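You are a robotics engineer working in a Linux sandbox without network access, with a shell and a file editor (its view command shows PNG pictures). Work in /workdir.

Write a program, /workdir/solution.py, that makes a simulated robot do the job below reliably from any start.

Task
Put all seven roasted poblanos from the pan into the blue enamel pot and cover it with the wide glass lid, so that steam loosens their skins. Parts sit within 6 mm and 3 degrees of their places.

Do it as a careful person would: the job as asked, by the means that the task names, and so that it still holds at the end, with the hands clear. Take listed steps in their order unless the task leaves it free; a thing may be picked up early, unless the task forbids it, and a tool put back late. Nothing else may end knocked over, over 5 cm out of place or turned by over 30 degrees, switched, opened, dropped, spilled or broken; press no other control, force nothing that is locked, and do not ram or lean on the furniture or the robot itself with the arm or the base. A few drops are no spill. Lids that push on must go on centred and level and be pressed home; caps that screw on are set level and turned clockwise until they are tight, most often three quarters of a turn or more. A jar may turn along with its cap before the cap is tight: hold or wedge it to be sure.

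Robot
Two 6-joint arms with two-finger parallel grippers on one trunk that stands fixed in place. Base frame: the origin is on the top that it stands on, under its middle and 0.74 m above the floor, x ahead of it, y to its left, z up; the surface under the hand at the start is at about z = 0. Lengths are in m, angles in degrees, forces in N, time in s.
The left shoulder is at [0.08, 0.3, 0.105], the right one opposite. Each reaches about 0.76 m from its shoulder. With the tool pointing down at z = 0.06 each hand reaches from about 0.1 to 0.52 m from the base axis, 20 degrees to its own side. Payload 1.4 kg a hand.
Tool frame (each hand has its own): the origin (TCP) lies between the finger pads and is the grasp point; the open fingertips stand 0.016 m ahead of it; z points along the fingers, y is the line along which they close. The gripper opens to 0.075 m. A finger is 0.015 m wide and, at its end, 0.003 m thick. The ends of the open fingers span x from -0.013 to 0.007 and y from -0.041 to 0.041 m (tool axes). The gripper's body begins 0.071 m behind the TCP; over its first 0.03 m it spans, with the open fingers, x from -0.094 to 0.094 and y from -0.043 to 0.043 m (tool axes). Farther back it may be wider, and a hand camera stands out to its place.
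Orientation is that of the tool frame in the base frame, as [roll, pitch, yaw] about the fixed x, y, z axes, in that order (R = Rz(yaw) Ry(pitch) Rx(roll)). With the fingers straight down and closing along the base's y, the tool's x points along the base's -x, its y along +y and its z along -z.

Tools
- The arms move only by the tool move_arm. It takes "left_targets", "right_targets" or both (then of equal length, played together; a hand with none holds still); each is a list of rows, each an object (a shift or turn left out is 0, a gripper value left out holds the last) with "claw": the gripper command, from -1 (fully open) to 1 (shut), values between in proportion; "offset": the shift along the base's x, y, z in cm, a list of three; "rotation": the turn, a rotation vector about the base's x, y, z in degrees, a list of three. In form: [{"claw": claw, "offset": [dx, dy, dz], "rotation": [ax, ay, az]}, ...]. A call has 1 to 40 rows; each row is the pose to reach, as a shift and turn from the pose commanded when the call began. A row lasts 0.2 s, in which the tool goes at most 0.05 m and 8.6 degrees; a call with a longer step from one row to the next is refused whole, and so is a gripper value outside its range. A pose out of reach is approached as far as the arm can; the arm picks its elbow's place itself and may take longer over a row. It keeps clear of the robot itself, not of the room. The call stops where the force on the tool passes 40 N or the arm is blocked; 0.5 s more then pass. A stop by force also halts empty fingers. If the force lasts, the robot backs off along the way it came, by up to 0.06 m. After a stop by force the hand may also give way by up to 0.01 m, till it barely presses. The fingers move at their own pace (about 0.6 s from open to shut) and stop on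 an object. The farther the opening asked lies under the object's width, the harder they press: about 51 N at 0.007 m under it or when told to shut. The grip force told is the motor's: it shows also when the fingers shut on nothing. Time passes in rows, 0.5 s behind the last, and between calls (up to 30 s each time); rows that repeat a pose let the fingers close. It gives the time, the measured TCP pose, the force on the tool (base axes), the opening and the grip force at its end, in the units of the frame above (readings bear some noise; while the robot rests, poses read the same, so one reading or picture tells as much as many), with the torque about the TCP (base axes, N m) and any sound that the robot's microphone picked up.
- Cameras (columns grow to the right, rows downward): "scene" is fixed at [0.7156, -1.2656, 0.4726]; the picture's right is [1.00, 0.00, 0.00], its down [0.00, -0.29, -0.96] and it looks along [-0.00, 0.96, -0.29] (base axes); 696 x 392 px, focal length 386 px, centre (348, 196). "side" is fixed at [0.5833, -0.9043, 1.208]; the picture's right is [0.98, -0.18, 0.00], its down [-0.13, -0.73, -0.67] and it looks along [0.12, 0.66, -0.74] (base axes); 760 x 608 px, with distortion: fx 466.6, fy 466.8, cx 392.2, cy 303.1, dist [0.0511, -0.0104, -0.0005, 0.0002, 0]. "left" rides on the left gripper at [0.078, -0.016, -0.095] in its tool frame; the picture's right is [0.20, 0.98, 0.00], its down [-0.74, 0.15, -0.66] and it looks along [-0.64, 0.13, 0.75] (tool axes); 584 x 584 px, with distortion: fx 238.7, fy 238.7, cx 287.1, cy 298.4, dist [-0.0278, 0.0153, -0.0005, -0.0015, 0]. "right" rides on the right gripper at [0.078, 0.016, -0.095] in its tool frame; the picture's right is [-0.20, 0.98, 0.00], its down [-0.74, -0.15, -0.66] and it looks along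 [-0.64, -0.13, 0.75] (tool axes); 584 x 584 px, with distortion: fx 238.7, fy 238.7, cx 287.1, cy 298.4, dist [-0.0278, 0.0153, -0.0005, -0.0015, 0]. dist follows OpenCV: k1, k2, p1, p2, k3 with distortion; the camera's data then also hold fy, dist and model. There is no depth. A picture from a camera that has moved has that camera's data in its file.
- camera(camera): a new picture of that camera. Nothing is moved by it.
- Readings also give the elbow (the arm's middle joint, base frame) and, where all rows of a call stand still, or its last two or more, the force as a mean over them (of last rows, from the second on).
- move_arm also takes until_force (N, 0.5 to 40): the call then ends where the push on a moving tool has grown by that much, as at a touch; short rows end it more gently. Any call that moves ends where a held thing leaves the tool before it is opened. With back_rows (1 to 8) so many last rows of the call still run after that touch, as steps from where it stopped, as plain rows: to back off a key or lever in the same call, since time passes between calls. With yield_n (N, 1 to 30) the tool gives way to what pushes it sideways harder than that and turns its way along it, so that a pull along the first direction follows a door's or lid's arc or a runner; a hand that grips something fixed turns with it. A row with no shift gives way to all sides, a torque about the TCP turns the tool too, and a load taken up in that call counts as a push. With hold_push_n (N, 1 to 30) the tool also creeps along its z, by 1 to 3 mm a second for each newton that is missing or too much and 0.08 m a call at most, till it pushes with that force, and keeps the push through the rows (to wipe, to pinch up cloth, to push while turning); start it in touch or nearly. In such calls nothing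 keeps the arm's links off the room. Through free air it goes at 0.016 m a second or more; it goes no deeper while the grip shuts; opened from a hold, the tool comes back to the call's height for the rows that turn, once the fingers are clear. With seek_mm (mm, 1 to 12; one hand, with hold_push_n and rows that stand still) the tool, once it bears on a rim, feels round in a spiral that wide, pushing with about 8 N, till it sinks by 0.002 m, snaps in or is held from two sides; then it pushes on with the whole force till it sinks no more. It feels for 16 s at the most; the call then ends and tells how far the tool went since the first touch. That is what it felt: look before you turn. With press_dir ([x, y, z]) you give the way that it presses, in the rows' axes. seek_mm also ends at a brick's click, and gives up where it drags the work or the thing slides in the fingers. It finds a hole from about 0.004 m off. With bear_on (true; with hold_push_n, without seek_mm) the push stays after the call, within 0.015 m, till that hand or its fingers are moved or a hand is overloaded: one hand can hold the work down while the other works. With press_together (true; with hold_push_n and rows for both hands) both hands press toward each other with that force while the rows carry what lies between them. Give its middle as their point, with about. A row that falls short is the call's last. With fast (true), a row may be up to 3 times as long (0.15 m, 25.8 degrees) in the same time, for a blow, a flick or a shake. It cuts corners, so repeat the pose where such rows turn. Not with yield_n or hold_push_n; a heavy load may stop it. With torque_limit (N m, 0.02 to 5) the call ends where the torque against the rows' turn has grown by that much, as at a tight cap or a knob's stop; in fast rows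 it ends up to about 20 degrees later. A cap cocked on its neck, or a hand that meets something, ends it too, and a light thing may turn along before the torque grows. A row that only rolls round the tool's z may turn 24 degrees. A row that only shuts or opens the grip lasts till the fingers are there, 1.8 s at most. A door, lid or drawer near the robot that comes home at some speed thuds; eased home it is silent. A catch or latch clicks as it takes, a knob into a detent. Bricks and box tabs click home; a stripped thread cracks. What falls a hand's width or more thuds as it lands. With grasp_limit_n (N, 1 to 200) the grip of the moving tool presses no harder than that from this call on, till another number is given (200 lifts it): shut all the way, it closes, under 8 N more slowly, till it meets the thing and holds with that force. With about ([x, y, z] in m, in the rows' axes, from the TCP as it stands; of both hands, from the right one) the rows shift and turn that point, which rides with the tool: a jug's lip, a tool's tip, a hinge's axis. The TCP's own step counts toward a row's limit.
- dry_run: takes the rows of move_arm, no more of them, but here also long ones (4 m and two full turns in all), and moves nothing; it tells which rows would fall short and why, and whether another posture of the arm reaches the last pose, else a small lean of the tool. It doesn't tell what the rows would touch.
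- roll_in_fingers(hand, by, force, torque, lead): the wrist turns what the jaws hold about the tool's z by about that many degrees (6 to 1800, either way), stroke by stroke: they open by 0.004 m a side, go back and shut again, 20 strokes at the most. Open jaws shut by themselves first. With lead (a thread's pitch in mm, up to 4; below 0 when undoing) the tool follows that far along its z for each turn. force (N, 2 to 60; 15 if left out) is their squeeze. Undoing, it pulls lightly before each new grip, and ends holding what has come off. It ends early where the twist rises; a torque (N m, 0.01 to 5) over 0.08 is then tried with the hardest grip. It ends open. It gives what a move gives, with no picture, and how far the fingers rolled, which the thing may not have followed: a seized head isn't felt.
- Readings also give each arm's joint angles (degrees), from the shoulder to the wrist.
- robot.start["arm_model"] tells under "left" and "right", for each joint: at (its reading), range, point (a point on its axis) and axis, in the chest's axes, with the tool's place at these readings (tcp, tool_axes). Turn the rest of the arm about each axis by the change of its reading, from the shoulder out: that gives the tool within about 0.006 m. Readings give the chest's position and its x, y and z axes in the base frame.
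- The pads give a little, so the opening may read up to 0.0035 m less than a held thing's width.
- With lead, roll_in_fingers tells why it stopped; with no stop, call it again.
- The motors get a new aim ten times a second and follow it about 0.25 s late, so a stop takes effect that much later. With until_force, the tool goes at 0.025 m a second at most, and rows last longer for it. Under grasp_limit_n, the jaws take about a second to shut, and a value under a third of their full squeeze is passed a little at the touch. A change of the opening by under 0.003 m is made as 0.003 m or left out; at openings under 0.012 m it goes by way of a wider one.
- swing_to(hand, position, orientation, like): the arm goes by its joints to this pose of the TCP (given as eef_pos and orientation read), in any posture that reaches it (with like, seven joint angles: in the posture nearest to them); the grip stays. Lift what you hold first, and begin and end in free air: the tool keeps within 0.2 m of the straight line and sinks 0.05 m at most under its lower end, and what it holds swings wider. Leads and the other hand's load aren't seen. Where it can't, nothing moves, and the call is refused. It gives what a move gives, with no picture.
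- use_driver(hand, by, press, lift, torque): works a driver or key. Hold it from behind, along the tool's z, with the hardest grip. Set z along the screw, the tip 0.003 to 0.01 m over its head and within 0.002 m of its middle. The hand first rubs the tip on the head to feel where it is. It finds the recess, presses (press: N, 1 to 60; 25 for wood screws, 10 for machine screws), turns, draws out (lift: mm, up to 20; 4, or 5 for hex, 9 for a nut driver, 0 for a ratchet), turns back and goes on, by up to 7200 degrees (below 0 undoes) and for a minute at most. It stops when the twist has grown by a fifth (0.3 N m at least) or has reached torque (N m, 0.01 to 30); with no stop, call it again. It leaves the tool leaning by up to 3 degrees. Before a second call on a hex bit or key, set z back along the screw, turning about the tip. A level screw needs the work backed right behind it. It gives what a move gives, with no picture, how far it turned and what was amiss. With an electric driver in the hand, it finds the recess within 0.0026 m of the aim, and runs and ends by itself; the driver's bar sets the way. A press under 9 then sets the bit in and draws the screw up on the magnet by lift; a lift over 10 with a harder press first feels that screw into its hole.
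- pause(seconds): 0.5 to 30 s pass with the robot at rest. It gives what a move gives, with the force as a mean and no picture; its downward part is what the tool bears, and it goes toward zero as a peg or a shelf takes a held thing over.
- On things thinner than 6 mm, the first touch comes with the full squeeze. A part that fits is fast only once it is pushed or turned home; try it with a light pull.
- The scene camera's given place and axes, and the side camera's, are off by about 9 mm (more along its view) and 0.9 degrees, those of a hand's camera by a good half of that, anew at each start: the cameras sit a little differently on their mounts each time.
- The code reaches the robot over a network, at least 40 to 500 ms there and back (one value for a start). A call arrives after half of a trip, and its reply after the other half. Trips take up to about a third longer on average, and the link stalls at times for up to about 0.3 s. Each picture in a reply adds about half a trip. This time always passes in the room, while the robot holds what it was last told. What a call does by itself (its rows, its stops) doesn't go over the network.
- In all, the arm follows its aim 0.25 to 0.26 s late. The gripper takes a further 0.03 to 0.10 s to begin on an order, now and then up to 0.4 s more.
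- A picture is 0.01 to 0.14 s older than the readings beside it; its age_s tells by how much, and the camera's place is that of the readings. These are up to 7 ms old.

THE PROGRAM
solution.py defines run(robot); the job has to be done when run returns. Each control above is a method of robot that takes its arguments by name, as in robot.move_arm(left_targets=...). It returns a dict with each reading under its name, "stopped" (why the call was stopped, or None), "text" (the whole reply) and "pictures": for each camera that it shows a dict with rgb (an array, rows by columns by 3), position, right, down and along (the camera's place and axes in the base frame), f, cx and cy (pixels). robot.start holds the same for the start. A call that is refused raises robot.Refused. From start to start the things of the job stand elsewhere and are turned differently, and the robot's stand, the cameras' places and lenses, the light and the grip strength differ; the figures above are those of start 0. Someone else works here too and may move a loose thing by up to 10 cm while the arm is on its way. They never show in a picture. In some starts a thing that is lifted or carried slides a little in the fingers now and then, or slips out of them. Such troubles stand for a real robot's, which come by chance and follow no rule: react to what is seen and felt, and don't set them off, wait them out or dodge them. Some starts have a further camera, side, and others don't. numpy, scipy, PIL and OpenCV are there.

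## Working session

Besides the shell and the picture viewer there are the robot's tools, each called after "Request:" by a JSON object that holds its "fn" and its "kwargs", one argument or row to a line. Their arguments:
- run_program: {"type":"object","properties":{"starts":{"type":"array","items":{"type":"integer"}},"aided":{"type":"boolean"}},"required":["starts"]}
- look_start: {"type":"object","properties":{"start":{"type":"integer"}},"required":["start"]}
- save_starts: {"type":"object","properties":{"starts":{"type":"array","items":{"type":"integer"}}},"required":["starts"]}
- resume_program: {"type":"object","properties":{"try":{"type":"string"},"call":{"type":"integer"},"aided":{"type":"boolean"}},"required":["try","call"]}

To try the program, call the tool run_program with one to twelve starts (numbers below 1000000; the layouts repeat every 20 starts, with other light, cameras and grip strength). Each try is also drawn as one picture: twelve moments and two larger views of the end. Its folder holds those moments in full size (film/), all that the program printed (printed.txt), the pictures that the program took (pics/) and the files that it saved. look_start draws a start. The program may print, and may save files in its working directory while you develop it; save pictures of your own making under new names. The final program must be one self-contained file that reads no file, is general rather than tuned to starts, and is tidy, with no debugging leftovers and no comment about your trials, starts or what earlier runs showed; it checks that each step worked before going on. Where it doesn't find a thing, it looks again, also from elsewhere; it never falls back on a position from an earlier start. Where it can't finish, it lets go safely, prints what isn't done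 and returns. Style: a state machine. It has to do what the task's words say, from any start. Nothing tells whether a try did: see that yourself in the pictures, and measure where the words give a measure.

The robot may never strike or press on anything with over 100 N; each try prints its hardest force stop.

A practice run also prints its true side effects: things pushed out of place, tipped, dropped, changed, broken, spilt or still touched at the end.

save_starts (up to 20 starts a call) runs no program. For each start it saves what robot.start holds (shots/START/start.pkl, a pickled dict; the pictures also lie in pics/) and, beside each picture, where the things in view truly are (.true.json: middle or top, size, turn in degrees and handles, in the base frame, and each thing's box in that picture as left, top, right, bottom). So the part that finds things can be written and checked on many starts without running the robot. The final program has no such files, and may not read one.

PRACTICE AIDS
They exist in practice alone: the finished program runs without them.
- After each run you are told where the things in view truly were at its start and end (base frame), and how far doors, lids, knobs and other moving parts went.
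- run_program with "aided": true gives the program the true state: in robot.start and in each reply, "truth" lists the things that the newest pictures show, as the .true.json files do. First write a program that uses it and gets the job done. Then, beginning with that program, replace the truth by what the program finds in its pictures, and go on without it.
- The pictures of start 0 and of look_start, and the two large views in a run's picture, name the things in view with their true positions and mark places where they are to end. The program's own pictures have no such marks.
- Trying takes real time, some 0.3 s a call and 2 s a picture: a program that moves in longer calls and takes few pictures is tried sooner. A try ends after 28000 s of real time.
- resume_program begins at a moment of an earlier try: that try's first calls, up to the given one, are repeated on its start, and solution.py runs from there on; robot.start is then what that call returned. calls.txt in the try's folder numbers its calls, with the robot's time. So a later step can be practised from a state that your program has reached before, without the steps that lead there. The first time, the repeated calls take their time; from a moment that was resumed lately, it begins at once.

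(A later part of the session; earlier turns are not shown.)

Request:
{"fn": "run_program", "kwargs": {
  "starts": [100,101,102,103,104,105,106,107,108,109,110,111],
  "aided": false
}}

```text
start 100: the program ran to its end; ended at 405 s after 202 calls; force stops 0; side effects: none; picture: runs/026_start100/film.png
truly, at the start (base frame, m): blue enamel pot middle [0.348, -0.022, 0.055], turned 166.0 degrees; roasted poblano middle [0.492, -0.303, 0.021], turned -157.0 degrees; roasted poblano middle [0.416, -0.286, 0.021], turned 11.0 degrees; roasted poblano middle [0.336, -0.298, 0.021], turned -160.0 degrees; roasted poblano middle [0.257, -0.295, 0.021], turned -170.0 degrees; roasted poblano middle [0.456, -0.429, 0.021], turned 26.0 degrees; roasted poblano middle [0.369, -0.441, 0.021], turned -171.0 degrees; roasted poblano middle [0.286, -0.423, 0.021], turned 21.0 degrees; wide glass lid middle [0.373, 0.321, 0.03], turned 94.0 degrees; mill spindle middle [0.255, -0.598, 0.098], turned 90.0 degrees; spindle block middle [0.255, -0.62, 0.019], turned 90.0 degrees; crank washer middle [0.255, -0.648, 0.039], turned 90.0 degrees; clay dish middle [0.11, -0.605, 0.019], turned 90.0 degrees; nylon bush middle [0.195, -0.702, 0.012], turned 90.0 degrees; roasting pan middle [0.373, -0.364, 0.007], turned 88.0 degrees; wing nut middle [0.275, -0.75, 0.01], turned -170.0 degrees
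truly, at the end (base frame, m): blue enamel pot middle [0.348, -0.022, 0.055], turned 166.0 degrees; roasted poblano middle [0.296, -0.075, 0.021], turned -150.0 degrees; roasted poblano middle [0.338, -0.05, 0.021], turned 44.0 degrees; roasted poblano middle [0.335, 0.047, 0.021], turned 39.0 degrees; roasted poblano middle [0.418, 0.011, 0.021], turned 51.0 degrees; roasted poblano middle [0.412, -0.054, 0.021], turned -145.0 degrees; roasted poblano middle [0.376, -0.08, 0.028], turned -174.0 degrees; roasted poblano middle [0.282, 0.005, 0.027], turned 38.0 degrees; wide glass lid middle [0.348, -0.022, 0.132], turned 43.0 degrees; roasting pan middle [0.373, -0.364, 0.007], turned 88.0 degrees; mill spindle middle [0.255, -0.598, 0.098], turned 90.0 degrees
{'find_pot': 1, 'approach': 9, 'survey': 4, 'find_lid': 1, 'take_lid': 1, 'seat_lid': 1} in 7 covered True t 404.4

start 101: the program ran to its end; ended at 373 s after 203 calls; force stops 0; side effects: none; picture: runs/026_start101/film.png
truly, at the start (base frame, m): blue enamel pot middle [0.4, 0.13, 0.055], turned 165.0 degrees; roasted poblano middle [0.536, -0.136, 0.021], turned -155.0 degrees; roasted poblano middle [0.459, -0.121, 0.021], turned 13.0 degrees; roasted poblano middle [0.379, -0.136, 0.021], turned -158.0 degrees; roasted poblano middle [0.3, -0.136, 0.021], turned -168.0 degrees; roasted poblano middle [0.504, -0.262, 0.021], turned 28.0 degrees; roasted poblano middle [0.417, -0.278, 0.021], turned -169.0 degrees; roasted poblano middle [0.334, -0.263, 0.021], turned 23.0 degrees; wide glass lid middle [0.427, 0.466, 0.03], turned 90.0 degrees; roasting pan middle [0.419, -0.2, 0.007], turned 90.0 degrees; mill spindle middle [0.305, -0.448, 0.098], turned 90.0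 degrees; spindle block middle [0.305, -0.47, 0.019], turned 90.0 degrees; crank washer middle [0.305, -0.498, 0.039], turned 90.0 degrees; clay dish middle [0.16, -0.455, 0.019], turned 90.0 degrees; nylon bush middle [0.245, -0.552, 0.012], turned 90.0 degrees; wing nut middle [0.325, -0.6, 0.01], turned -170.0 degrees
truly, at the end (base frame, m): blue enamel pot middle [0.4, 0.13, 0.055], turned 165.0 degrees; roasted poblano middle [0.443, 0.141, 0.021], turned -81.0 degrees; roasted poblano middle [0.372, 0.059, 0.031], turned 46.0 degrees; roasted poblano middle [0.478, 0.196, 0.021], turned 44.0 degrees; roasted poblano middle [0.345, 0.106, 0.028], turned 9.0 degrees; roasted poblano middle [0.356, 0.178, 0.021], turned -178.0 degrees; roasted poblano middle [0.419, 0.09, 0.021], turned -9.0 degrees; roasted poblano middle [0.408, 0.21, 0.021], turned -154.0 degrees; wide glass lid middle [0.398, 0.129, 0.132], turned 39.0 degrees; roasting pan middle [0.419, -0.2, 0.007], turned 90.0 degrees; mill spindle middle [0.305, -0.448, 0.098], turned 90.0 degrees
{'find_pot': 1, 'approach': 9, 'survey': 4, 'find_lid': 1, 'take_lid': 1, 'seat_lid': 1} in 7 covered True t 372.5

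start 102: the program ran to its end; ended at 371 s after 206 calls; force stops 0; side effects: none; picture: runs/026_start102/film.png
truly, at the start (base frame, m): blue enamel pot middle [0.35, -0.02, 0.055], turned 165.0 degrees; roasted poblano middle [0.492, -0.3, 0.021], turned -157.0 degrees; roasted poblano middle [0.416, -0.282, 0.021], turned 11.0 degrees; roasted poblano middle [0.336, -0.295, 0.021], turned -160.0 degrees; roasted poblano middle [0.257, -0.293, 0.021], turned -170.0 degrees; roasted poblano middle [0.456, -0.425, 0.021], turned 26.0 degrees; roasted poblano middle [0.369, -0.438, 0.021], turned -171.0 degrees; roasted poblano middle [0.287, -0.42, 0.021], turned 21.0 degrees; wide glass lid middle [0.37, 0.327, 0.03], turned 90.0 degrees; roasting pan middle [0.374, -0.361, 0.007], turned 88.0 degrees; mill spindle middle [0.255, -0.598, 0.098], turned 90.0 degrees; spindle block middle [0.255, -0.62, 0.019], turned 90.0 degrees; crank washer middle [0.255, -0.648, 0.039], turned 90.0 degrees; slotted divider middle [0.319, 0.27, -0.31], turned 90.0 degrees; slotted divider middle [0.283, 0.27, -0.31], turned 90.0 degrees; clay dish middle [0.11, -0.605, 0.019], turned 90.0 degrees
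truly, at the end (base frame, m): blue enamel pot middle [0.35, -0.02, 0.055], turned 165.0 degrees; roasted poblano middle [0.32, -0.097, 0.026], turned 105.0 degrees; roasted poblano middle [0.293, -0.046, 0.021], turned 86.0 degrees; roasted poblano middle [0.375, -0.017, 0.021], turned -86.0 degrees; roasted poblano middle [0.315, 0.024, 0.028], turned -18.0 degrees; roasted poblano middle [0.418, 0.043, 0.021], turned -101.0 degrees; roasted poblano middle [0.399, -0.091, 0.021], turned 130.0 degrees; roasted poblano middle [0.424, -0.001, 0.025], turned -127.0 degrees; wide glass lid middle [0.35, -0.02, 0.132], turned 35.0 degrees; roasting pan middle [0.374, -0.361, 0.007], turned 88.0 degrees; mill spindle middle [0.255, -0.598, 0.098], turned 90.0 degrees
{'find_pot': 1, 'approach': 9, 'survey': 4, 'find_lid': 1, 'take_lid': 1, 'seat_lid': 1} in 7 covered True t 370.4

start 103: the program ran to its end; ended at 424 s after 208 calls; force stops 0; side effects: none; picture: runs/026_start103/film.png
truly, at the start (base frame, m): blue enamel pot middle [0.286, 0.088, 0.055], turned 180.0 degrees; roasted poblano middle [0.452, -0.197, 0.021], turned -156.0 degrees; roasted poblano middle [0.376, -0.182, 0.021], turned 13.0 degrees; roasted poblano middle [0.296, -0.197, 0.021], turned -159.0 degrees; roasted poblano middle [0.216, -0.197, 0.021], turned -169.0 degrees; roasted poblano middle [0.42, -0.323, 0.021], turned 28.0 degrees; roasted poblano middle [0.333, -0.339, 0.021], turned -170.0 degrees; roasted poblano middle [0.251, -0.323, 0.021], turned 23.0 degrees; wide glass lid middle [0.331, 0.428, 0.03], turned 86.0 degrees; roasting pan middle [0.335, -0.261, 0.007], turned 90.0 degrees; mill spindle middle [0.205, -0.498, 0.098], turned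 90.0 degrees; spindle block middle [0.205, -0.52, 0.019], turned 90.0 degrees; wing nut middle [0.225, -0.65, 0.01], turned -170.0 degrees; clay dish middle [0.06, -0.505, 0.019], turned 90.0 degrees; nylon bush middle [0.145, -0.602, 0.012], turned 90.0 degrees; corn husk tamale middle [0.251, 0.152, -0.284], turned 90.0 degrees
truly, at the end (base frame, m): blue enamel pot middle [0.286, 0.088, 0.055], turned 180.0 degrees; roasted poblano middle [0.243, 0.168, 0.031], turned -12.0 degrees; roasted poblano middle [0.232, 0.096, 0.021], turned 149.0 degrees; roasted poblano middle [0.245, 0.02, 0.021], turned -84.0 degrees; roasted poblano middle [0.38, 0.144, 0.025], turned -160.0 degrees; roasted poblano middle [0.303, 0.15, 0.021], turned -109.0 degrees; roasted poblano middle [0.361, 0.064, 0.021], turned 41.0 degrees; roasted poblano middle [0.297, 0.058, 0.021], turned 68.0 degrees; wide glass lid middle [0.285, 0.088, 0.132], turned 17.0 degrees; roasting pan middle [0.336, -0.261, 0.007], turned 90.0 degrees; mill spindle middle [0.205, -0.498, 0.098], turned 90.0 degrees
{'find_pot': 1, 'approach': 10, 'survey': 5, 'find_lid': 1, 'take_lid': 1, 'seat_lid': 1} in 7 covered True t 423.8

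start 104: the program ran to its end; ended at 462 s after 204 calls; force stops 0; side effects: none; picture: runs/026_start104/film.png
truly, at the start (base frame, m): blue enamel pot middle [0.343, 0.08, 0.055], turned 168.0 degrees; roasted poblano middle [0.494, -0.213, 0.021], turned -161.0 degrees; roasted poblano middle [0.419, -0.191, 0.021], turned 8.0 degrees; roasted poblano middle [0.338, -0.199, 0.021], turned -164.0 degrees; roasted poblano middle [0.259, -0.191, 0.021], turned -174.0 degrees; roasted poblano middle [0.45, -0.336, 0.021], turned 23.0 degrees; roasted poblano middle [0.363, -0.343, 0.021], turned -175.0 degrees; roasted poblano middle [0.282, -0.321, 0.021], turned 18.0 degrees; wide glass lid middle [0.387, 0.433, 0.03], turned 89.0 degrees; roasting pan middle [0.372, -0.266, 0.007], turned 85.0 degrees; mill spindle middle [0.255, -0.498, 0.098], turned 90.0 degrees; spindle block middle [0.255, -0.52, 0.019], turned 90.0 degrees; crank washer middle [0.255, -0.548, 0.039], turned 90.0 degrees; clay dish middle [0.11, -0.505, 0.019], turned 90.0 degrees; nylon bush middle [0.195, -0.602, 0.012], turned 90.0 degrees; wing nut middle [0.275, -0.65, 0.01], turned -170.0 degrees
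truly, at the end (base frame, m): blue enamel pot middle [0.343, 0.08, 0.055], turned 168.0 degrees; roasted poblano middle [0.265, 0.101, 0.033], turned -63.0 degrees; roasted poblano middle [0.303, 0.134, 0.021], turned -120.0 degrees; roasted poblano middle [0.291, 0.053, 0.021], turned -146.0 degrees; roasted poblano middle [0.376, 0.179, 0.029], turned -70.0 degrees; roasted poblano middle [0.425, 0.088, 0.021], turned -155.0 degrees; roasted poblano middle [0.361, 0.021, 0.021], turned 158.0 degrees; roasted poblano middle [0.38, 0.13, 0.021], turned -132.0 degrees; wide glass lid middle [0.341, 0.08, 0.132], turned 29.0 degrees; roasting pan middle [0.372, -0.266, 0.007], turned 85.0 degrees; mill spindle middle [0.255, -0.498, 0.098], turned 90.0 degrees
{'find_pot': 1, 'approach': 9, 'survey': 4, 'find_lid': 1, 'take_lid': 1, 'seat_lid': 1} in 7 covered True t 460.6

start 105: the program ran to its end; ended at 373 s after 200 calls; force stops 0; side effects: none; picture: runs/026_start105/film.png
truly, at the start (base frame, m): blue enamel pot middle [0.35, 0.08, 0.055], turned 165.0 degrees; roasted poblano middle [0.488, -0.191, 0.021], turned -155.0 degrees; roasted poblano middle [0.412, -0.175, 0.021], turned 13.0 degrees; roasted poblano middle [0.332, -0.191, 0.021], turned -158.0 degrees; roasted poblano middle [0.252, -0.191, 0.021], turned -168.0 degrees; roasted poblano middle [0.456, -0.317, 0.021], turned 28.0 degrees; roasted poblano middle [0.37, -0.333, 0.021], turned -169.0 degrees; roasted poblano middle [0.287, -0.318, 0.021], turned 23.0 degrees; wide glass lid middle [0.374, 0.427, 0.03], turned 89.0 degrees; roasting pan middle [0.371, -0.255, 0.007], turned 90.0 degrees; mill spindle middle [0.255, -0.498, 0.098], turned 90.0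 degrees; spindle block middle [0.255, -0.52, 0.019], turned 90.0 degrees; clay dish middle [0.11, -0.505, 0.019], turned 90.0 degrees; nylon bush middle [0.195, -0.602, 0.012], turned 90.0 degrees; wing nut middle [0.275, -0.65, 0.01], turned -170.0 degrees; feed worm middle [0.205, -0.665, 0.017], turned 90.0 degrees
truly, at the end (base frame, m): blue enamel pot middle [0.35, 0.08, 0.055], turned 165.0 degrees; roasted poblano middle [0.278, 0.101, 0.033], turned -62.0 degrees; roasted poblano middle [0.443, 0.066, 0.021], turned 10.0 degrees; roasted poblano middle [0.298, 0.052, 0.021], turned -166.0 degrees; roasted poblano middle [0.379, 0.173, 0.021], turned 117.0 degrees; roasted poblano middle [0.322, 0.122, 0.021], turned -140.0 degrees; roasted poblano middle [0.366, 0.026, 0.021], turned 152.0 degrees; roasted poblano middle [0.404, 0.132, 0.021], turned 142.0 degrees; wide glass lid middle [0.35, 0.08, 0.132], turned 30.0 degrees; roasting pan middle [0.371, -0.255, 0.007], turned 90.0 degrees; mill spindle middle [0.255, -0.498, 0.098], turned 90.0 degrees
{'find_pot': 1, 'approach': 9, 'survey': 4, 'find_lid': 1, 'take_lid': 1, 'seat_lid': 1} in 7 covered True t 372.2

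start 106: the program ran to its end; ended at 447 s after 211 calls; force stops 0; side effects: none; picture: runs/026_start106/film.png
truly, at the start (base frame, m): blue enamel pot middle [0.35, 0.08, 0.055], turned 165.0 degrees; roasted poblano middle [0.487, -0.186, 0.021], turned -156.0 degrees; roasted poblano middle [0.411, -0.17, 0.021], turned 13.0 degrees; roasted poblano middle [0.331, -0.186, 0.021], turned -159.0 degrees; roasted poblano middle [0.251, -0.185, 0.021], turned -169.0 degrees; roasted poblano middle [0.455, -0.312, 0.021], turned 28.0 degrees; roasted poblano middle [0.368, -0.327, 0.021], turned -170.0 degrees; roasted poblano middle [0.285, -0.312, 0.021], turned 23.0 degrees; wide glass lid middle [0.37, 0.419, 0.03], turned 91.0 degrees; roasting pan middle [0.37, -0.25, 0.007], turned 90.0 degrees; mill spindle middle [0.255, -0.498, 0.098], turned 90.0 degrees; spindle block middle [0.255, -0.52, 0.019], turned 90.0 degrees; crank washer middle [0.255, -0.548, 0.039], turned 90.0 degrees; clay dish middle [0.11, -0.505, 0.019], turned 90.0 degrees; nylon bush middle [0.195, -0.602, 0.012], turned 90.0 degrees; wing nut middle [0.275, -0.65, 0.01], turned -170.0 degrees
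truly, at the end (base frame, m): blue enamel pot middle [0.35, 0.08, 0.055], turned 165.0 degrees; roasted poblano middle [0.281, 0.099, 0.033], turned -69.0 degrees; roasted poblano middle [0.296, 0.137, 0.021], turned -103.0 degrees; roasted poblano middle [0.297, 0.047, 0.021], turned -165.0 degrees; roasted poblano middle [0.376, 0.17, 0.021], turned 127.0 degrees; roasted poblano middle [0.351, 0.006, 0.021], turned -21.0 degrees; roasted poblano middle [0.4, 0.072, 0.021], turned -105.0 degrees; roasted poblano middle [0.409, 0.134, 0.021], turned 139.0 degrees; wide glass lid middle [0.35, 0.079, 0.132], turned 32.0 degrees; roasting pan middle [0.37, -0.25, 0.007], turned 90.0 degrees; mill spindle middle [0.255, -0.498, 0.098], turned 90.0 degrees
{'find_pot': 1, 'approach': 9, 'survey': 4, 'find_lid': 1, 'take_lid': 1, 'seat_lid': 1} in 7 covered True t 446.5

start 107: the program ran to its end; ended at 409 s after 215 calls; force stops 0; side effects: none; picture: runs/026_start107/film.png
truly, at the start (base frame, m): blue enamel pot middle [0.4, 0.13, 0.055], turned 165.0 degrees; roasted poblano middle [0.547, -0.141, 0.021], turned -156.0 degrees; roasted poblano middle [0.471, -0.124, 0.021], turned 12.0 degrees; roasted poblano middle [0.391, -0.138, 0.021], turned -159.0 degrees; roasted poblano middle [0.311, -0.137, 0.021], turned -169.0 degrees; roasted poblano middle [0.513, -0.267, 0.021], turned 27.0 degrees; roasted poblano middle [0.426, -0.28, 0.021], turned -170.0 degrees; roasted poblano middle [0.344, -0.264, 0.021], turned 22.0 degrees; wide glass lid middle [0.444, 0.472, 0.03], turned 95.0 degrees; roasting pan middle [0.429, -0.203, 0.007], turned 89.0 degrees; mill spindle middle [0.305, -0.448, 0.098], turned 90.0 degrees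; spindle block middle [0.305, -0.47, 0.019], turned 90.0 degrees; crank washer middle [0.305, -0.498, 0.039], turned 90.0 degrees; clay dish middle [0.16, -0.455, 0.019], turned 90.0 degrees; nylon bush middle [0.245, -0.552, 0.012], turned 90.0 degrees; wing nut middle [0.325, -0.6, 0.01], turned -170.0 degrees
truly, at the end (base frame, m): blue enamel pot middle [0.4, 0.13, 0.055], turned 165.0 degrees; roasted poblano middle [0.394, 0.018, 0.017], turned 123.0 degrees; roasted poblano middle [0.339, 0.084, 0.021], turned 5.0 degrees; roasted poblano middle [0.439, 0.144, 0.021], turned -15.0 degrees; roasted poblano middle [0.42, 0.093, 0.021], turned -97.0 degrees; roasted poblano middle [0.345, 0.172, 0.021], turned -68.0 degrees; roasted poblano middle [0.413, 0.212, 0.021], turned -1.0 degrees; roasted poblano middle [0.483, 0.186, 0.021], turned 71.0 degrees; wide glass lid middle [0.399, 0.13, 0.132], turned 44.0 degrees; roasting pan middle [0.43, -0.203, 0.007], turned 89.0 degrees; mill spindle middle [0.305, -0.448, 0.098], turned 90.0 degrees
{'find_pot': 1, 'approach': 10, 'survey': 5, 'find_lid': 1, 'take_lid': 1, 'seat_lid': 1} in 7 covered True t 409.1

start 108: the program ran to its end; ended at 378 s after 205 calls; force stops 0; side effects: none; picture: runs/026_start108/film.png
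truly, at the start (base frame, m): blue enamel pot middle [0.35, 0.08, 0.055], turned 165.0 degrees; roasted poblano middle [0.494, -0.198, 0.021], turned -156.0 degrees; roasted poblano middle [0.417, -0.183, 0.021], turned 13.0 degrees; roasted poblano middle [0.337, -0.198, 0.021], turned -159.0 degrees; roasted poblano middle [0.258, -0.198, 0.021], turned -169.0 degrees; roasted poblano middle [0.461, -0.325, 0.021], turned 28.0 degrees; roasted poblano middle [0.374, -0.34, 0.021], turned -170.0 degrees; roasted poblano middle [0.292, -0.325, 0.021], turned 23.0 degrees; wide glass lid middle [0.368, 0.433, 0.03], turned 91.0 degrees; roasting pan middle [0.377, -0.262, 0.007], turned 90.0 degrees; mill spindle middle [0.255, -0.498, 0.098], turned 90.0 degrees; spindle block middle [0.255, -0.52, 0.019], turned 90.0 degrees; crank washer middle [0.255, -0.548, 0.039], turned 90.0 degrees; clay dish middle [0.11, -0.505, 0.019], turned 90.0 degrees; nylon bush middle [0.195, -0.602, 0.012], turned 90.0 degrees; wing nut middle [0.275, -0.65, 0.01], turned -170.0 degrees
truly, at the end (base frame, m): blue enamel pot middle [0.351, 0.08, 0.055], turned 165.0 degrees; roasted poblano middle [0.457, 0.109, 0.026], turned -155.0 degrees; roasted poblano middle [0.409, 0.043, 0.021], turned 87.0 degrees; roasted poblano middle [0.389, 0.118, 0.021], turned -49.0 degrees; roasted poblano middle [0.315, 0.161, 0.032], turned 16.0 degrees; roasted poblano middle [0.31, 0.035, 0.021], turned 106.0 degrees; roasted poblano middle [0.385, 0.175, 0.021], turned 34.0 degrees; roasted poblano middle [0.313, 0.086, 0.021], turned 76.0 degrees; wide glass lid middle [0.351, 0.081, 0.132], turned 33.0 degrees; roasting pan middle [0.377, -0.262, 0.007], turned 90.0 degrees; mill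 spindle middle [0.255, -0.498, 0.098], turned 90.0 degrees
{'find_pot': 1, 'approach': 9, 'survey': 4, 'find_lid': 1, 'take_lid': 1, 'seat_lid': 1} in 7 covered True t 378.1

start 109: the program ran to its end; ended at 391 s after 207 calls; force stops 0; side effects: none; picture: runs/026_start109/film.png
truly, at the start (base frame, m): blue enamel pot middle [0.4, -0.02, 0.055], turned 165.0 degrees; roasted poblano middle [0.541, -0.293, 0.021], turned -156.0 degrees; roasted poblano middle [0.465, -0.277, 0.021], turned 13.0 degrees; roasted poblano middle [0.385, -0.292, 0.021], turned -159.0 degrees; roasted poblano middle [0.305, -0.292, 0.021], turned -169.0 degrees; roasted poblano middle [0.508, -0.419, 0.021], turned 28.0 degrees; roasted poblano middle [0.422, -0.434, 0.021], turned -170.0 degrees; roasted poblano middle [0.339, -0.419, 0.021], turned 23.0 degrees; wide glass lid middle [0.437, 0.326, 0.03], turned 95.0 degrees; roasting pan middle [0.424, -0.357, 0.007], turned 90.0 degrees; mill spindle middle [0.305, -0.598, 0.098], turned 90.0 degrees; spindle block middle [0.305, -0.62, 0.019], turned 90.0 degrees; crank washer middle [0.305, -0.648, 0.039], turned 90.0 degrees; clay dish middle [0.16, -0.605, 0.019], turned 90.0 degrees; nylon bush middle [0.245, -0.702, 0.012], turned 90.0 degrees
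truly, at the end (base frame, m): blue enamel pot middle [0.4, -0.02, 0.055], turned 165.0 degrees; roasted poblano middle [0.506, -0.009, 0.026], turned 169.0 degrees; roasted poblano middle [0.391, -0.046, 0.021], turned 44.0 degrees; roasted poblano middle [0.445, 0.035, 0.021], turned -104.0 degrees; roasted poblano middle [0.455, -0.06, 0.021], turned 21.0 degrees; roasted poblano middle [0.356, 0.02, 0.021], turned 124.0 degrees; roasted poblano middle [0.401, 0.095, 0.026], turned -81.0 degrees; roasted poblano middle [0.344, -0.06, 0.021], turned 66.0 degrees; wide glass lid middle [0.401, -0.019, 0.132], turned 49.0 degrees; roasting pan middle [0.424, -0.357, 0.007], turned 90.0 degrees; mill spindle middle [0.305, -0.598, 0.098], turned 90.0 degrees; spindle block middle [0.305, -0.62, 0.019], turned 90.0 degrees; crank washer middle [0.305, -0.648, 0.039], turned 90.0 degrees; clay dish middle [0.16, -0.605, 0.019], turned 90.0 degrees
{'find_pot': 1, 'approach': 9, 'survey': 4, 'find_lid': 1, 'take_lid': 1, 'seat_lid': 1} in 7 covered True t 390.9

start 110: the program ran to its end; ended at 401 s after 223 calls; force stops 0; side effects: none; picture: runs/026_start110/film.png
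truly, at the start (base frame, m): blue enamel pot middle [0.26, 0.036, 0.055], turned 6.0 degrees; roasted poblano middle [0.483, -0.238, 0.021], turned -156.0 degrees; roasted poblano middle [0.407, -0.222, 0.021], turned 12.0 degrees; roasted poblano middle [0.326, -0.236, 0.021], turned -159.0 degrees; roasted poblano middle [0.247, -0.235, 0.021], turned -169.0 degrees; roasted poblano middle [0.449, -0.364, 0.021], turned 27.0 degrees; roasted poblano middle [0.362, -0.378, 0.021], turned -170.0 degrees; roasted poblano middle [0.28, -0.362, 0.021], turned 22.0 degrees; wide glass lid middle [0.405, 0.371, 0.03], turned 92.0 degrees; roasting pan middle [0.365, -0.301, 0.007], turned 89.0 degrees; mill spindle middle [0.255, -0.548, 0.098], turned 90.0 degrees; spindle block middle [0.255, -0.57, 0.019], turned 90.0 degrees; crank washer middle [0.255, -0.598, 0.039], turned 90.0 degrees; clay dish middle [0.11, -0.555, 0.019], turned 90.0 degrees; nylon bush middle [0.195, -0.652, 0.012], turned 90.0 degrees; wing nut middle [0.275, -0.7, 0.01], turned -170.0 degrees
truly, at the end (base frame, m): blue enamel pot middle [0.26, 0.036, 0.055], turned 6.0 degrees; roasted poblano middle [0.346, 0.095, 0.021], turned 50.0 degrees; roasted poblano middle [0.267, -0.033, 0.021], turned 106.0 degrees; roasted poblano middle [0.279, 0.1, 0.021], turned -124.0 degrees; roasted poblano middle [0.358, 0.029, 0.035], turned -179.0 degrees; roasted poblano middle [0.227, 0.08, 0.021], turned 61.0 degrees; roasted poblano middle [0.303, 0.027, 0.021], turned 147.0 degrees; roasted poblano middle [0.197, 0.028, 0.021], turned 60.0 degrees; wide glass lid middle [0.26, 0.037, 0.132], turned 43.0 degrees; roasting pan middle [0.365, -0.301, 0.007], turned 89.0 degrees; mill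 spindle middle [0.255, -0.548, 0.098], turned 90.0 degrees
{'find_pot': 1, 'approach': 9, 'survey': 4, 'find_lid': 2, 'take_lid': 2, 'seat_lid': 1} in 7 covered True t 400.7

start 111: the program ran to its end; ended at 361 s after 206 calls; force stops 0; side effects: none; picture: runs/026_start111/film.png
truly, at the start (base frame, m): blue enamel pot middle [0.4, 0.08, 0.055], turned 165.0 degrees; roasted poblano middle [0.554, -0.197, 0.021], turned -157.0 degrees; roasted poblano middle [0.478, -0.18, 0.021], turned 11.0 degrees; roasted poblano middle [0.398, -0.193, 0.021], turned -160.0 degrees; roasted poblano middle [0.318, -0.19, 0.021], turned -170.0 degrees; roasted poblano middle [0.518, -0.323, 0.021], turned 26.0 degrees; roasted poblano middle [0.431, -0.335, 0.021], turned -171.0 degrees; roasted poblano middle [0.348, -0.318, 0.021], turned 21.0 degrees; wide glass lid middle [0.425, 0.423, 0.03], turned 89.0 degrees; roasting pan middle [0.435, -0.258, 0.007], turned 88.0 degrees; mill spindle middle [0.305, -0.498, 0.098], turned 90.0 degrees; spindle block middle [0.305, -0.52, 0.019], turned 90.0 degrees; clay dish middle [0.16, -0.505, 0.019], turned 90.0 degrees; nylon bush middle [0.245, -0.602, 0.012], turned 90.0 degrees; feed worm middle [0.255, -0.665, 0.017], turned 90.0 degrees; corn husk tamale middle [0.351, 0.152, -0.284], turned 90.0 degrees
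truly, at the end (base frame, m): blue enamel pot middle [0.4, 0.08, 0.055], turned 165.0 degrees; roasted poblano middle [0.512, 0.096, 0.024], turned -176.0 degrees; roasted poblano middle [0.388, -0.007, 0.027], turned 125.0 degrees; roasted poblano middle [0.427, 0.1, 0.021], turned -120.0 degrees; roasted poblano middle [0.435, 0.037, 0.021], turned -21.0 degrees; roasted poblano middle [0.363, 0.118, 0.021], turned 44.0 degrees; roasted poblano middle [0.348, 0.052, 0.021], turned -135.0 degrees; roasted poblano middle [0.459, 0.149, 0.021], turned -69.0 degrees; wide glass lid middle [0.399, 0.081, 0.132], turned 36.0 degrees; roasting pan middle [0.435, -0.258, 0.007], turned 88.0 degrees; mill spindle middle [0.305, -0.498, 0.098], turned 90.0 degrees
{'find_pot': 1, 'approach': 9, 'survey': 4, 'find_lid': 1, 'take_lid': 1, 'seat_lid': 1} in 7 covered True t 361.2
```

View /workdir/runs/026_start107/film.png

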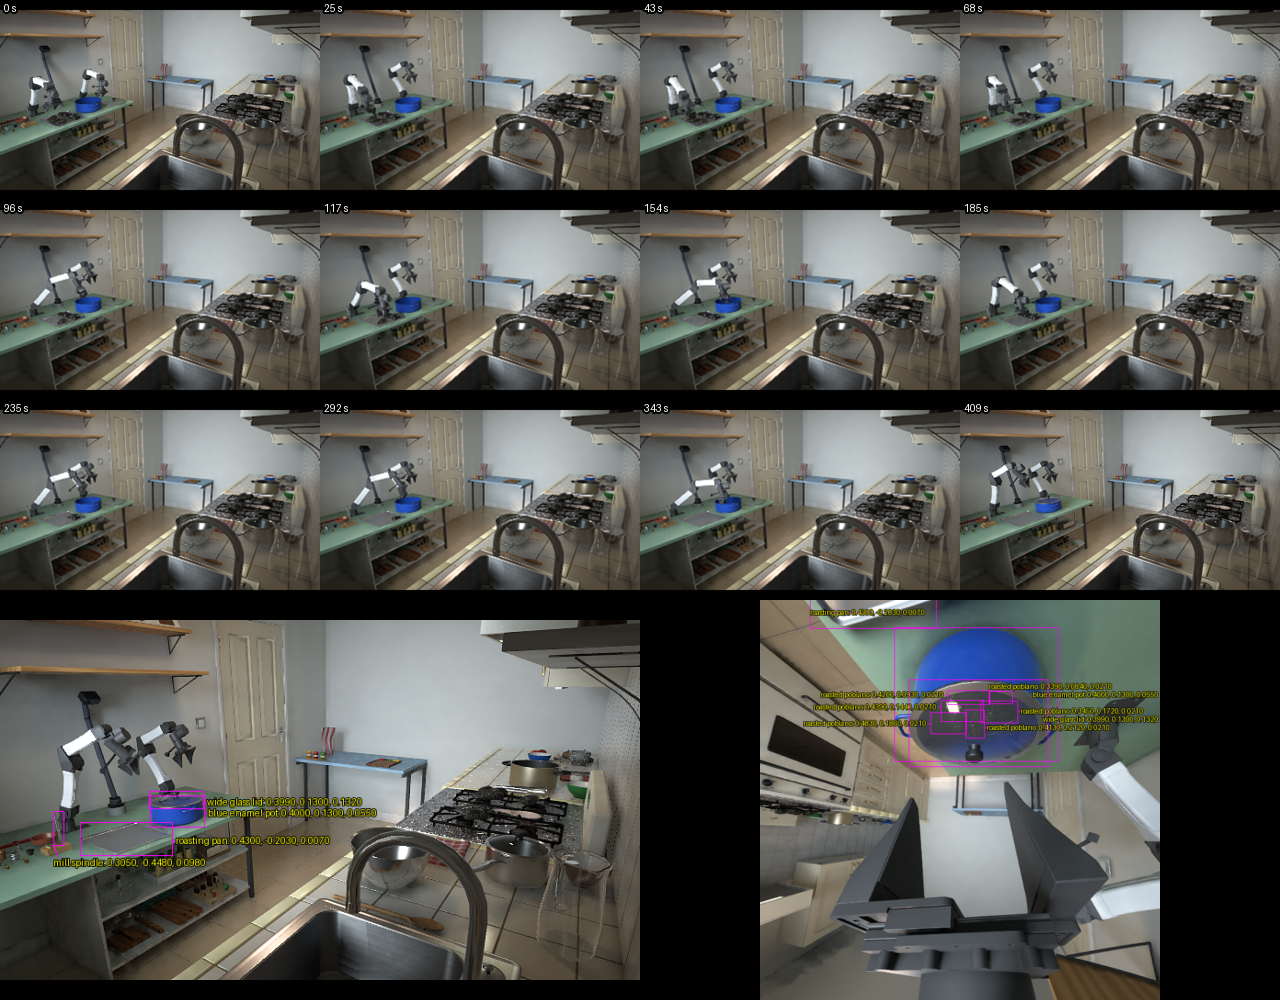

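```bash
cd /workdir/dev; python summ.py 026; cat sv.py; ls ../runs/026_start107 | tr '\n' ' '
```

```text
026_start100 find_pot s G473/11.4(r-2) z34 G496/10.9(r-4) z51 G466/10.4(r-4) z52 G476/8.2(r-4) z67 G493/10.7(r-4) z91 G473/11.0(r-4) z86 G483/9.5(r-4) z64 s s s watch_pot find_lid take_lid watch_pot seat_lid R R R check_cover R
026_start101 find_pot s G461/10.2(r-2) z60 G496/9.7(r+0) z53 G467/11.5(r-2) z78 G496/10.5(r-4) z85 G474/8.4(r-4) z86 G483/9.2(r-4) z72 G483/9.1(r-4) z95 s s s watch_pot find_lid take_lid watch_pot seat_lid R R R check_cover R
026_start102 find_pot s G483/11.2(r-0) z23 G480/10.1(r-0) z46 G485/11.0(r-0) z47 G483/11.3(r-0) z75 G488/11.3(r-0) z74 G485/11.9(r-0) z61 G490/11.5(r-0) z62 s s s watch_pot find_lid take_lid watch_pot seat_lid R R R R check_cover R
026_start103 find_pot s G490/10.5(r-1) z55 G497/11.6(r+0) z36 G482/10.3(r-0) z57 G485/9.5(r-0) z73 G473/12.3(r-0) z86 G485/10.1(r-1) z76 s G482/9.7(r-1) z90 s s s watch_pot find_lid take_lid watch_pot seat_lid R R R R check_cover R
026_start104 find_pot s G479/9.8(r-2) z34 G486/10.9(r-1) z55 G481/10.3(r-2) z54 G491/9.6(r-2) z64 G469/11.8(r-2) z79 G485/10.5(r-2) z74 G486/10.5(r-2) z70 s s s watch_pot find_lid take_lid watch_pot seat_lid R R R R check_cover R
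026_start105 find_pot s G481/9.5(r-1) z44 G488/9.6(r-0) z55 G482/10.2(r-0) z55 G479/9.3(r-1) z69 G498/11.0(r-1) z83 G488/8.8(r-1) z69 G487/8.9(r-1) z74 s s s watch_pot find_lid take_lid watch_pot seat_lid R R R check_cover R
026_start106 find_pot s G489/10.4(r-0) z42 G480/10.0(r-1) z53 G489/11.4(r-1) z53 G483/9.7(r-1) z64 G495/11.9(r-1) z63 G480/9.8(r-1) z68 G486/10.4(r-1) z72 s s s watch_pot find_lid take_lid watch_pot seat_lid R R R R R R R check_cover R
026_start107 find_pot s G487/10.8(r-0) z57 G480/10.1(r-0) z57 G494/9.0(r-1) z81 G480/11.0(r-1) z66 G473/9.4(r-1) z73 s G482/11.7(r-2) z90 G485/11.3(r-2) z94 s s s watch_pot find_lid take_lid watch_pot seat_lid R R R R R check_cover R
026_start108 find_pot s G488/10.7(r-2) z45 G482/9.9(r-4) z58 G485/9.7(r-4) z66 G495/11.3(r-4) z62 G488/10.8(r-4) z72 G482/10.8(r-4) z89 G482/8.8(r-4) z96 s s s watch_pot find_lid take_lid watch_pot seat_lid R R R R check_cover R
026_start109 find_pot s G470/11.7(r-0) z51 G493/10.3(r-0) z32 G490/10.9(r-1) z52 G485/9.9(r-1) z64 G490/10.3(r-1) z87 G485/10.1(r-1) z80 G485/10.8(r-1) z87 s s s watch_pot find_lid take_lid watch_pot seat_lid R R R check_cover R
026_start110 find_pot s G483/10.7(r+1) z29 G478/9.9(r+0) z48 G489/11.6(r+1) z47 G489/10.9(r+2) z69 G475/9.8(r+1) z63 G486/10.8(r+1) z87 G483/10.9(r+1) z65 s s s watch_pot find_lid take_lid find_lid take_lid watch_pot seat_lid R R R R R R check_cover R
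026_start111 find_pot s G485/10.2(r+0) z43 G478/8.2(r+0) z45 G485/9.5(r+0) z61 G480/9.8(r+0) z66 G488/9.8(r+0) z64 G495/11.5(r+0) z65 G480/9.8(r+0) z90 s s s watch_pot find_lid take_lid watch_pot seat_lid R R R R check_cover R
exec(open('/workdir/dev/lib.py').read())
# sv.py run:n,n,n run:n ... 
ims=[]
for a in sys.argv[1:]:
    r,ns=a.split(':'); ims+=[pic(load(r,int(n))) for n in ns.split(',')]
sheet(ims,min(4,len(ims)))
calls.txt dev.log film film.png pics printed.txt solution.py v001_raise_hands.pkl v002_raise_hands.pkl v003_find_pot.pkl v004_survey.pkl v005_approach.pkl v006_approach.pkl v007_carry.pkl v008_inspect_pot.pkl v009_approach.pkl v010_approach.pkl v011_carry.pkl v012_inspect_pot.pkl v013_approach.pkl v014_approach.pkl v015_carry.pkl v016_inspect_pot.pkl v017_approach.pkl v018_approach.pkl v019_carry.pkl v020_inspect_pot.pkl v021_approach.pkl v022_approach.pkl v023_carry.pkl v024_inspect_pot.pkl v025_survey.pkl v026_approach.pkl v027_approach.pkl v028_carry.pkl v029_inspect_pot.pkl v030_approach.pkl v031_approach.pkl v032_carry.pkl v033_inspect_pot.pkl v034_survey.pkl v035_survey.pkl v036_watch_pot.pkl v037_find_lid.pkl v038_take_lid.pkl v039_take_lid.pkl v040_take_lid.pkl v041_watch_pot.pkl v042_seat_lid.pkl v043_seat_lid.pkl v044_seat_lid.pkl v045_seat_lid.pkl v046_seat_lid.pkl v047_check_cover.pkl 
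```

```bash
cd /workdir/dev; python sv.py 026_start107:8,12,29,33
```

```text
(no output)
```

View /workdir/dev/v.png

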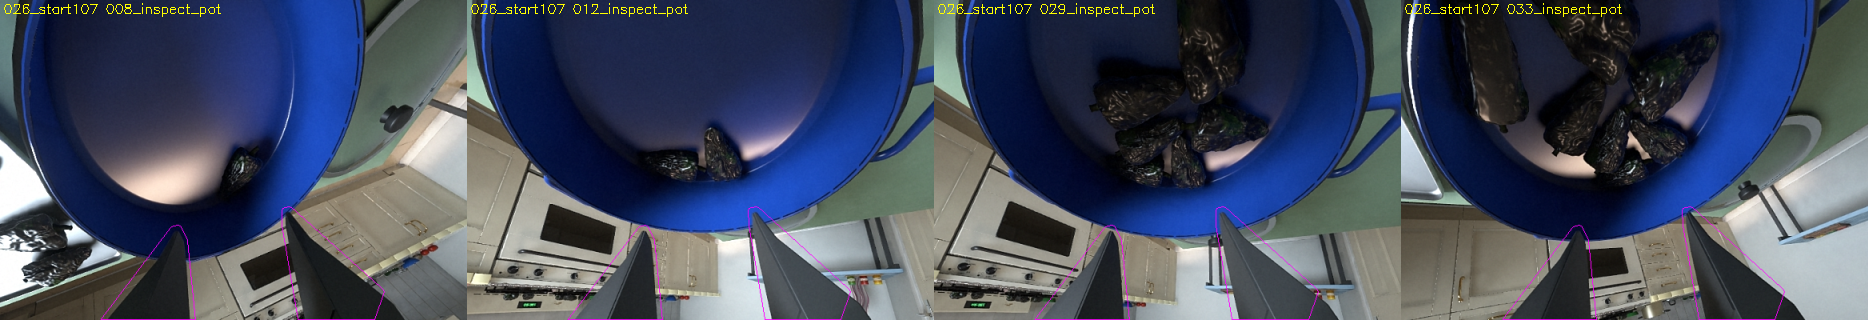

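```bash
cd /workdir/dev; cat grips.py | head -20; for i in 1 3 4 5 7; do echo "--- exp$i"; head -c 700 exp$i.py; done; ls ../runs | sed 's/_start.*//' | uniq -c | tr '\n' ' '
```

```text
import re,glob,sys,pickle,numpy as np
for run in sorted(glob.glob('/workdir/runs/'+sys.argv[1]+'*')):
    L=open(run+'/dev.log').read().split('STATE ')
    for i,b in enumerate(L):
        if b.startswith('carry') and L[i-1].startswith('grasp'):
            slip='left the tool' in b or 'left the tool' in L[i+1]
            n=int(re.findall(r'look (\d+)',L[i-2])[-1]); d=pickle.load(open(glob.glob(run+'/v%03d_*'%n)[0],'rb'))
            F=re.findall(r'\((\S+) (\S+) (\S+) m(\S+)\)',L[i-2].split('find_poblanos')[-1].split('\n')[0]); F=np.array(F,float)
            m=re.findall(r'goal \[(.*?)\] err \[(.*?)\] lean (\S+) roll (\S+)',L[i-1])[-1]; g=np.array(m[0].split(),float)+np.array(m[1].split(),float)/1e3
            f=F[np.argmin(np.hypot(*(F[:,:2]-g[:2]).T))]
            T=[t for t in d['truth'] if 'poblano' in t['name']]; t=min(T,key=lambda t:np.hypot(*(np.array(t['centre'][:2])-g[:2])))
            a=np.radians(f[2]); h=np.array([np.cos(a),np.sin(a)]); e=g[:2]-t['centre'][:2]
            yaw=np.degrees(np.arctan2(-d['tool'][1,0],-d['tool'][0,0]))
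            w=b.split('\n')[0].split()
            if slip or len(sys.argv)>2: print(run[-8:],'v%d'%n,'SLIP' if slip else '    ','at',g.round(3),'along %+.0f across %+.0f'%(e@h*1e3,(h[0]*e[1]-h[1]*e[0])*1e3),'stem-fwd' if np.cos(np.radians(yaw-f[2]))>0 else 'stem-back','lean',m[2],'m',f[3],'w',w[w.index('w')+1],'gf',w[w.index('gf')+1],'size',t['size'],'tilt',t['tilt'])
--- exp1

# ---- experiment
_G = [None]
_read = Arm.read
def _read2(self, reply):
    _read(self, reply); self.gf = reply[self.side + '_grip_force']
Arm.read = _read2
def run(robot):
    global _JOB
    job = _JOB = Job(_Robot(robot)); arm = job.right
    job.raise_hands(); job.find_pot()
    job.level = True
    plan = [(d, F) for F in (5, 8) for d in (-0.014, -0.007, 0.0, 0.007, 0.014)] * 2
    job.survey(); allp = sorted(job.waiting, key=lambda p: p.centre[0])
    for i, (d, F) in enumerate(plan):
        k = i % len(allp)
        job.waiting = [allp[k]]
        if job.approach() != 'grasp': print(i, 'no grasp'); continue
        t = job.target; allp[k] = t
        tr = min([x for x in _TRUTH[0] i--- exp3


def run(robot):
    global _JOB
    _JOB = job = Job(_Robot(robot)); job.raise_hands(); arm = job.right
    def rel(off, n):
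        r = robot.move_arm(right_targets=[{'offset': [o * (i + 1) / n for o in off]} for i in range(n)])
        print(off, r['stopped'], r['right_eef_pos'], r['right_orientation'], [k for k in r if 'right' not in k and 'left' not in k]); print('   TEXT', [l for l in r['text'].split('\n') if not l.startswith(('left_','right_','chest','clock','truth'))][:3])
        return r
    rel([0, 0, 0], 1)
    rel([-25, 10, 0], 10)
    rel([0, 0, 0], 2)
    rel([5, 0, 0], 3)
    rel([50, -20, 0], 20)
    rel([0, 0, 0], 2)
    r = rel([-10, 0, 0], 4)
    r = robot.swing_to(hand=--- exp4


_grasp = Job.grasp; _G = [10, 12, 14, 16, 19, 22, 26]
def _grasp2(self):
    global GENTLE_GRIP
    GENTLE_GRIP = _G[min(self.delivered, 6)]
    return _grasp(self)
Job.grasp = _grasp2
Job.watch_pot = lambda self: None
--- exp5


def _carry2(self):
    arm = self.right; o = []
    for f in (7, 7, 11, 7, 11, 16, 7, 22, 7):
        arm.set_fingers(arm.width + .008); arm.grip(f); o.append((f, _F['rg'], arm.width))
    print(o); arm.set_fingers(OPEN_WIDTH); arm.move(*arm.ascent(.07), pace=.02); arm.look(); arm.travel()
Job.carry = _carry2
--- exp7


# ---- experiment: draw aside
def run(robot):
    global _JOB, plan_grasp
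    job = _JOB = Job(_Robot(robot)); arm = job.right
    job.raise_hands(); job.find_pot(); job.survey(); allp = sorted(job.waiting, key=lambda p: p.centre[0])[2:]
    for i, (lean, n) in enumerate([(0, 1), (12, 1), (24, 1), (0, 1), (24, 1), (-12, 2), (0, 2), (12, 2), (0, 2), (24, 2)]):
        def plan_grasp(arm, p, others, pot, planned=None):
            yaw = p.angle if np.cos(p.angle) > 0 else p.angle + np.pi
            return p.centre + 0.003 * heading(p.angle), leant(fingers_down(yaw), np.radians(lean), yaw)
        k = i % len(allp)
        job.waiting = [allp[k]]; job.tried_at = []
        try:
            i      1 002       1 003       1 004       8 005       1 006       6 007       2 008       4 009      12 010       3 011       1 012       1 013      12 014       2 015       1 016       6 017       6 018       6 019       2 020       2 021       6 022       8 023       6 024      10 025      12 026 
```

```bash
cd /workdir/runs; for r in 011* 012* 013*; do echo == $r; head -c 600 $r/printed.txt; done; cd ../dev; python summ.py 011
```

```text
== 011_start3
Not done, because too many tries to recover lid: 6 of 7 poblanos are known to be in the pot, and it is not covered.
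{'find_pot': 5, 'approach': 20, 'survey': 74, 'recover': 6, 'find_lid': 5, 'take_lid': 5, 'seat_lid': 9, 'recover_lid': 9} in 6 covered False t 1083.3
== 011_start5
stop: emul row 6 (right hand): the held thing left t
{'find_pot': 11, 'approach': 43, 'survey': 21, 'recover': 10, 'pull_clear': 11, 'find_lid': 1, 'take_lid': 1, 'seat_lid': 1} in 10 covered True t 988.4
== 011_start9
Not done, because no further poblano was found: 6 of 7 poblanos are known to be in the pot, and it is covered.
{'find_pot': 6, 'approach': 20, 'survey': 39, 'recover': 5, 'find_lid': 1, 'take_lid': 1, 'seat_lid': 1} in 6 covered True t 689.8
== 012_start3
[0, 0, 0] None [0.2338, -0.0753, 0.2999] [-174.7, 30.7, -120.3] ['stopped', 'text', 'clock', 'chest position', 'chest axes', 'truth', 'pictures']
   TEXT clock: 11.4 | left_eef_pos: [0.2192, 0.3534, 0.2637] | left_orientation: [171.7, 29.7, -178.3] | left_ft_force: [1.6, -1.4, 1.3] | left_mean force: [1.16, -1.09, 2.07] | left_wrist_torque: [-0.02, -0.05, 0.01] | left_gripper_width: 0.0749 | left_grip_force: 0.1 | left_joint angles: [-13.5, -30.4, 0.0, 95.0, 84.7, 92.4, -10.2] | left_elbow: [-0.04
[-25, 10, 0] None [0.149, -0.0417, 0.2983] [-174.4, 30.8, -118.2] ['stopped', 'text', 'clock', 'c== 013_start3
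[0, 0, 0] None [0.2343, -0.0746, 0.2989] [-174.6, 30.5, -120.1] ['stopped', 'text', 'clock', 'chest position', 'chest axes', 'pictures']
   TEXT ["right joints allow a turn about the tool's z of: [130.0, -120.0]"]
[-25, 10, 0] None [0.1488, -0.0432, 0.2994] [-174.4, 30.9, -118.6] ['stopped', 'text', 'clock', 'chest position', 'chest axes', 'pictures']
   TEXT ['right hand out of reach, approached as far as the arm can: row 4 (row 4: joint 4 at its end (1 is at the shoulder); short by 0.019 m and 0.0 degrees)', "right joints allow a turn about the tool's z of: [110.0, -140.0]"]
[0, 0, 0] None [011_start3 find_pot s regrasp(r+0) (thud) recover find_pot s regrasp(r+0) z47 regrasp(r+0) recover find_pot s regrasp(r-1) z58 regrasp(r-1) recover z57 regrasp(r+0) recover find_pot s s regrasp(r-1) z66 regrasp(r-2) recover z69 regrasp(r-2) z89 s s s s s s s s s s s s s s s s s s s s s s s s s s s s EXC Refused('the rows must be a list of 1 to 40 entries') regrasp(r-2) recover find_pot s s s s s s s s s s s s s s s s s s s s s s s s s s s s s s s s s s s s s s s s s watch_pot find_lid take_lid watch_pot seat_lid Rnone recover_lid watch_pot seat_lid Rnone recover_lid find_lid take_lid watch_pot seat_lid R R Rnone recover_lid watch_pot seat_lid Rnone recover_lid find_lid take_lid watch_pot seat_lid Rnone recover_lid watch_pot seat_lid R Rnone recover_lid find_lid take_lid watch_pot seat_lid Rnone recover_lid watch_pot seat_lid Rnone recover_lid find_lid take_lid watch_pot seat_lid R R Rnone
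011_start5 find_pot s regrasp(r+0) (thud) recover find_pot s regrasp(r-0) z42 regrasp(r+0) recover find_pot s regrasp(r-0) z56 regrasp(r+0) (thud) recover find_pot s regrasp(r-1) z58 <<row 6 (right hand): the held thing lef>> regrasp(r-1) recover find_pot s regrasp(r-1) z64 regrasp(r+0) recover find_pot s regrasp(r-1) recover find_pot s s regrasp(r-1) z68 s s regrasp(r-1) recover find_pot s s s s regrasp(r-1) recover find_pot s regrasp(r-1) recover find_pot s regrasp(r-1) recover find_pot s s s s s watch_pot find_lid take_lid watch_pot seat_lid R R R R R check_cover R
011_start9 find_pot s regrasp(r+0) (thud) recover find_pot s regrasp(r+0) z39 regrasp(r+0) recover find_pot s regrasp(r+0) z53 s regrasp(r+0) (thud) recover find_pot s regrasp(r+0) z54 regrasp(r+0) recover find_pot s regrasp(r-0) z56 s regrasp(r+0) recover find_pot s s regrasp(r-0) z65 regrasp(r-0) z91 s s s s s s s s s s s s s s s s s s s s s s s s s s s s s s watch_pot find_lid take_lid watch_pot seat_lid R R R check_cover R
```

```bash
cd /workdir/runs; for r in 015* 016*; do echo == $r; head -c 600 $r/printed.txt; done; cd ../dev; python summ.py 015; python summ.py 016
```

```text
== 015_start26
{'find_pot': 1, 'approach': 11, 'survey': 5, 'recover': 1} in 7 covered False t 448.6
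== 015_start31
{'find_pot': 1, 'approach': 10, 'survey': 5} in 7 covered False t 378.0
== 016_start26
[(7, 5.7, 0.049), (7, 7.5, 0.0488), (11, 6.9, 0.049), (7, 8.1, 0.049), (11, 7.1, 0.049), (16, 13.5, 0.0481), (7, 4.6, 0.0499), (22, 19.0, 0.0476), (7, 5.4, 0.0499)]
{'find_pot': 1, 'approach': 2, 'survey': 1} in 0 covered False t 100.6
015_start26 find_pot s regrasp(r-0) z41 regrasp(r-0) z55 regrasp(r-0) z56 regrasp(r-0) z69 regrasp(r-0) z65 regrasp(r-1) z68 regrasp(r-1) recover s regrasp(r-1) z93 s s s
015_start31 find_pot s regrasp(r+0) z45 regrasp(r+0) z44 regrasp(r+0) z61 regrasp(r+0) z64 regrasp(r+0) z66 regrasp(r+0) z74 s regrasp(r+0) z93 s s s
016_start26 find_pot s
```

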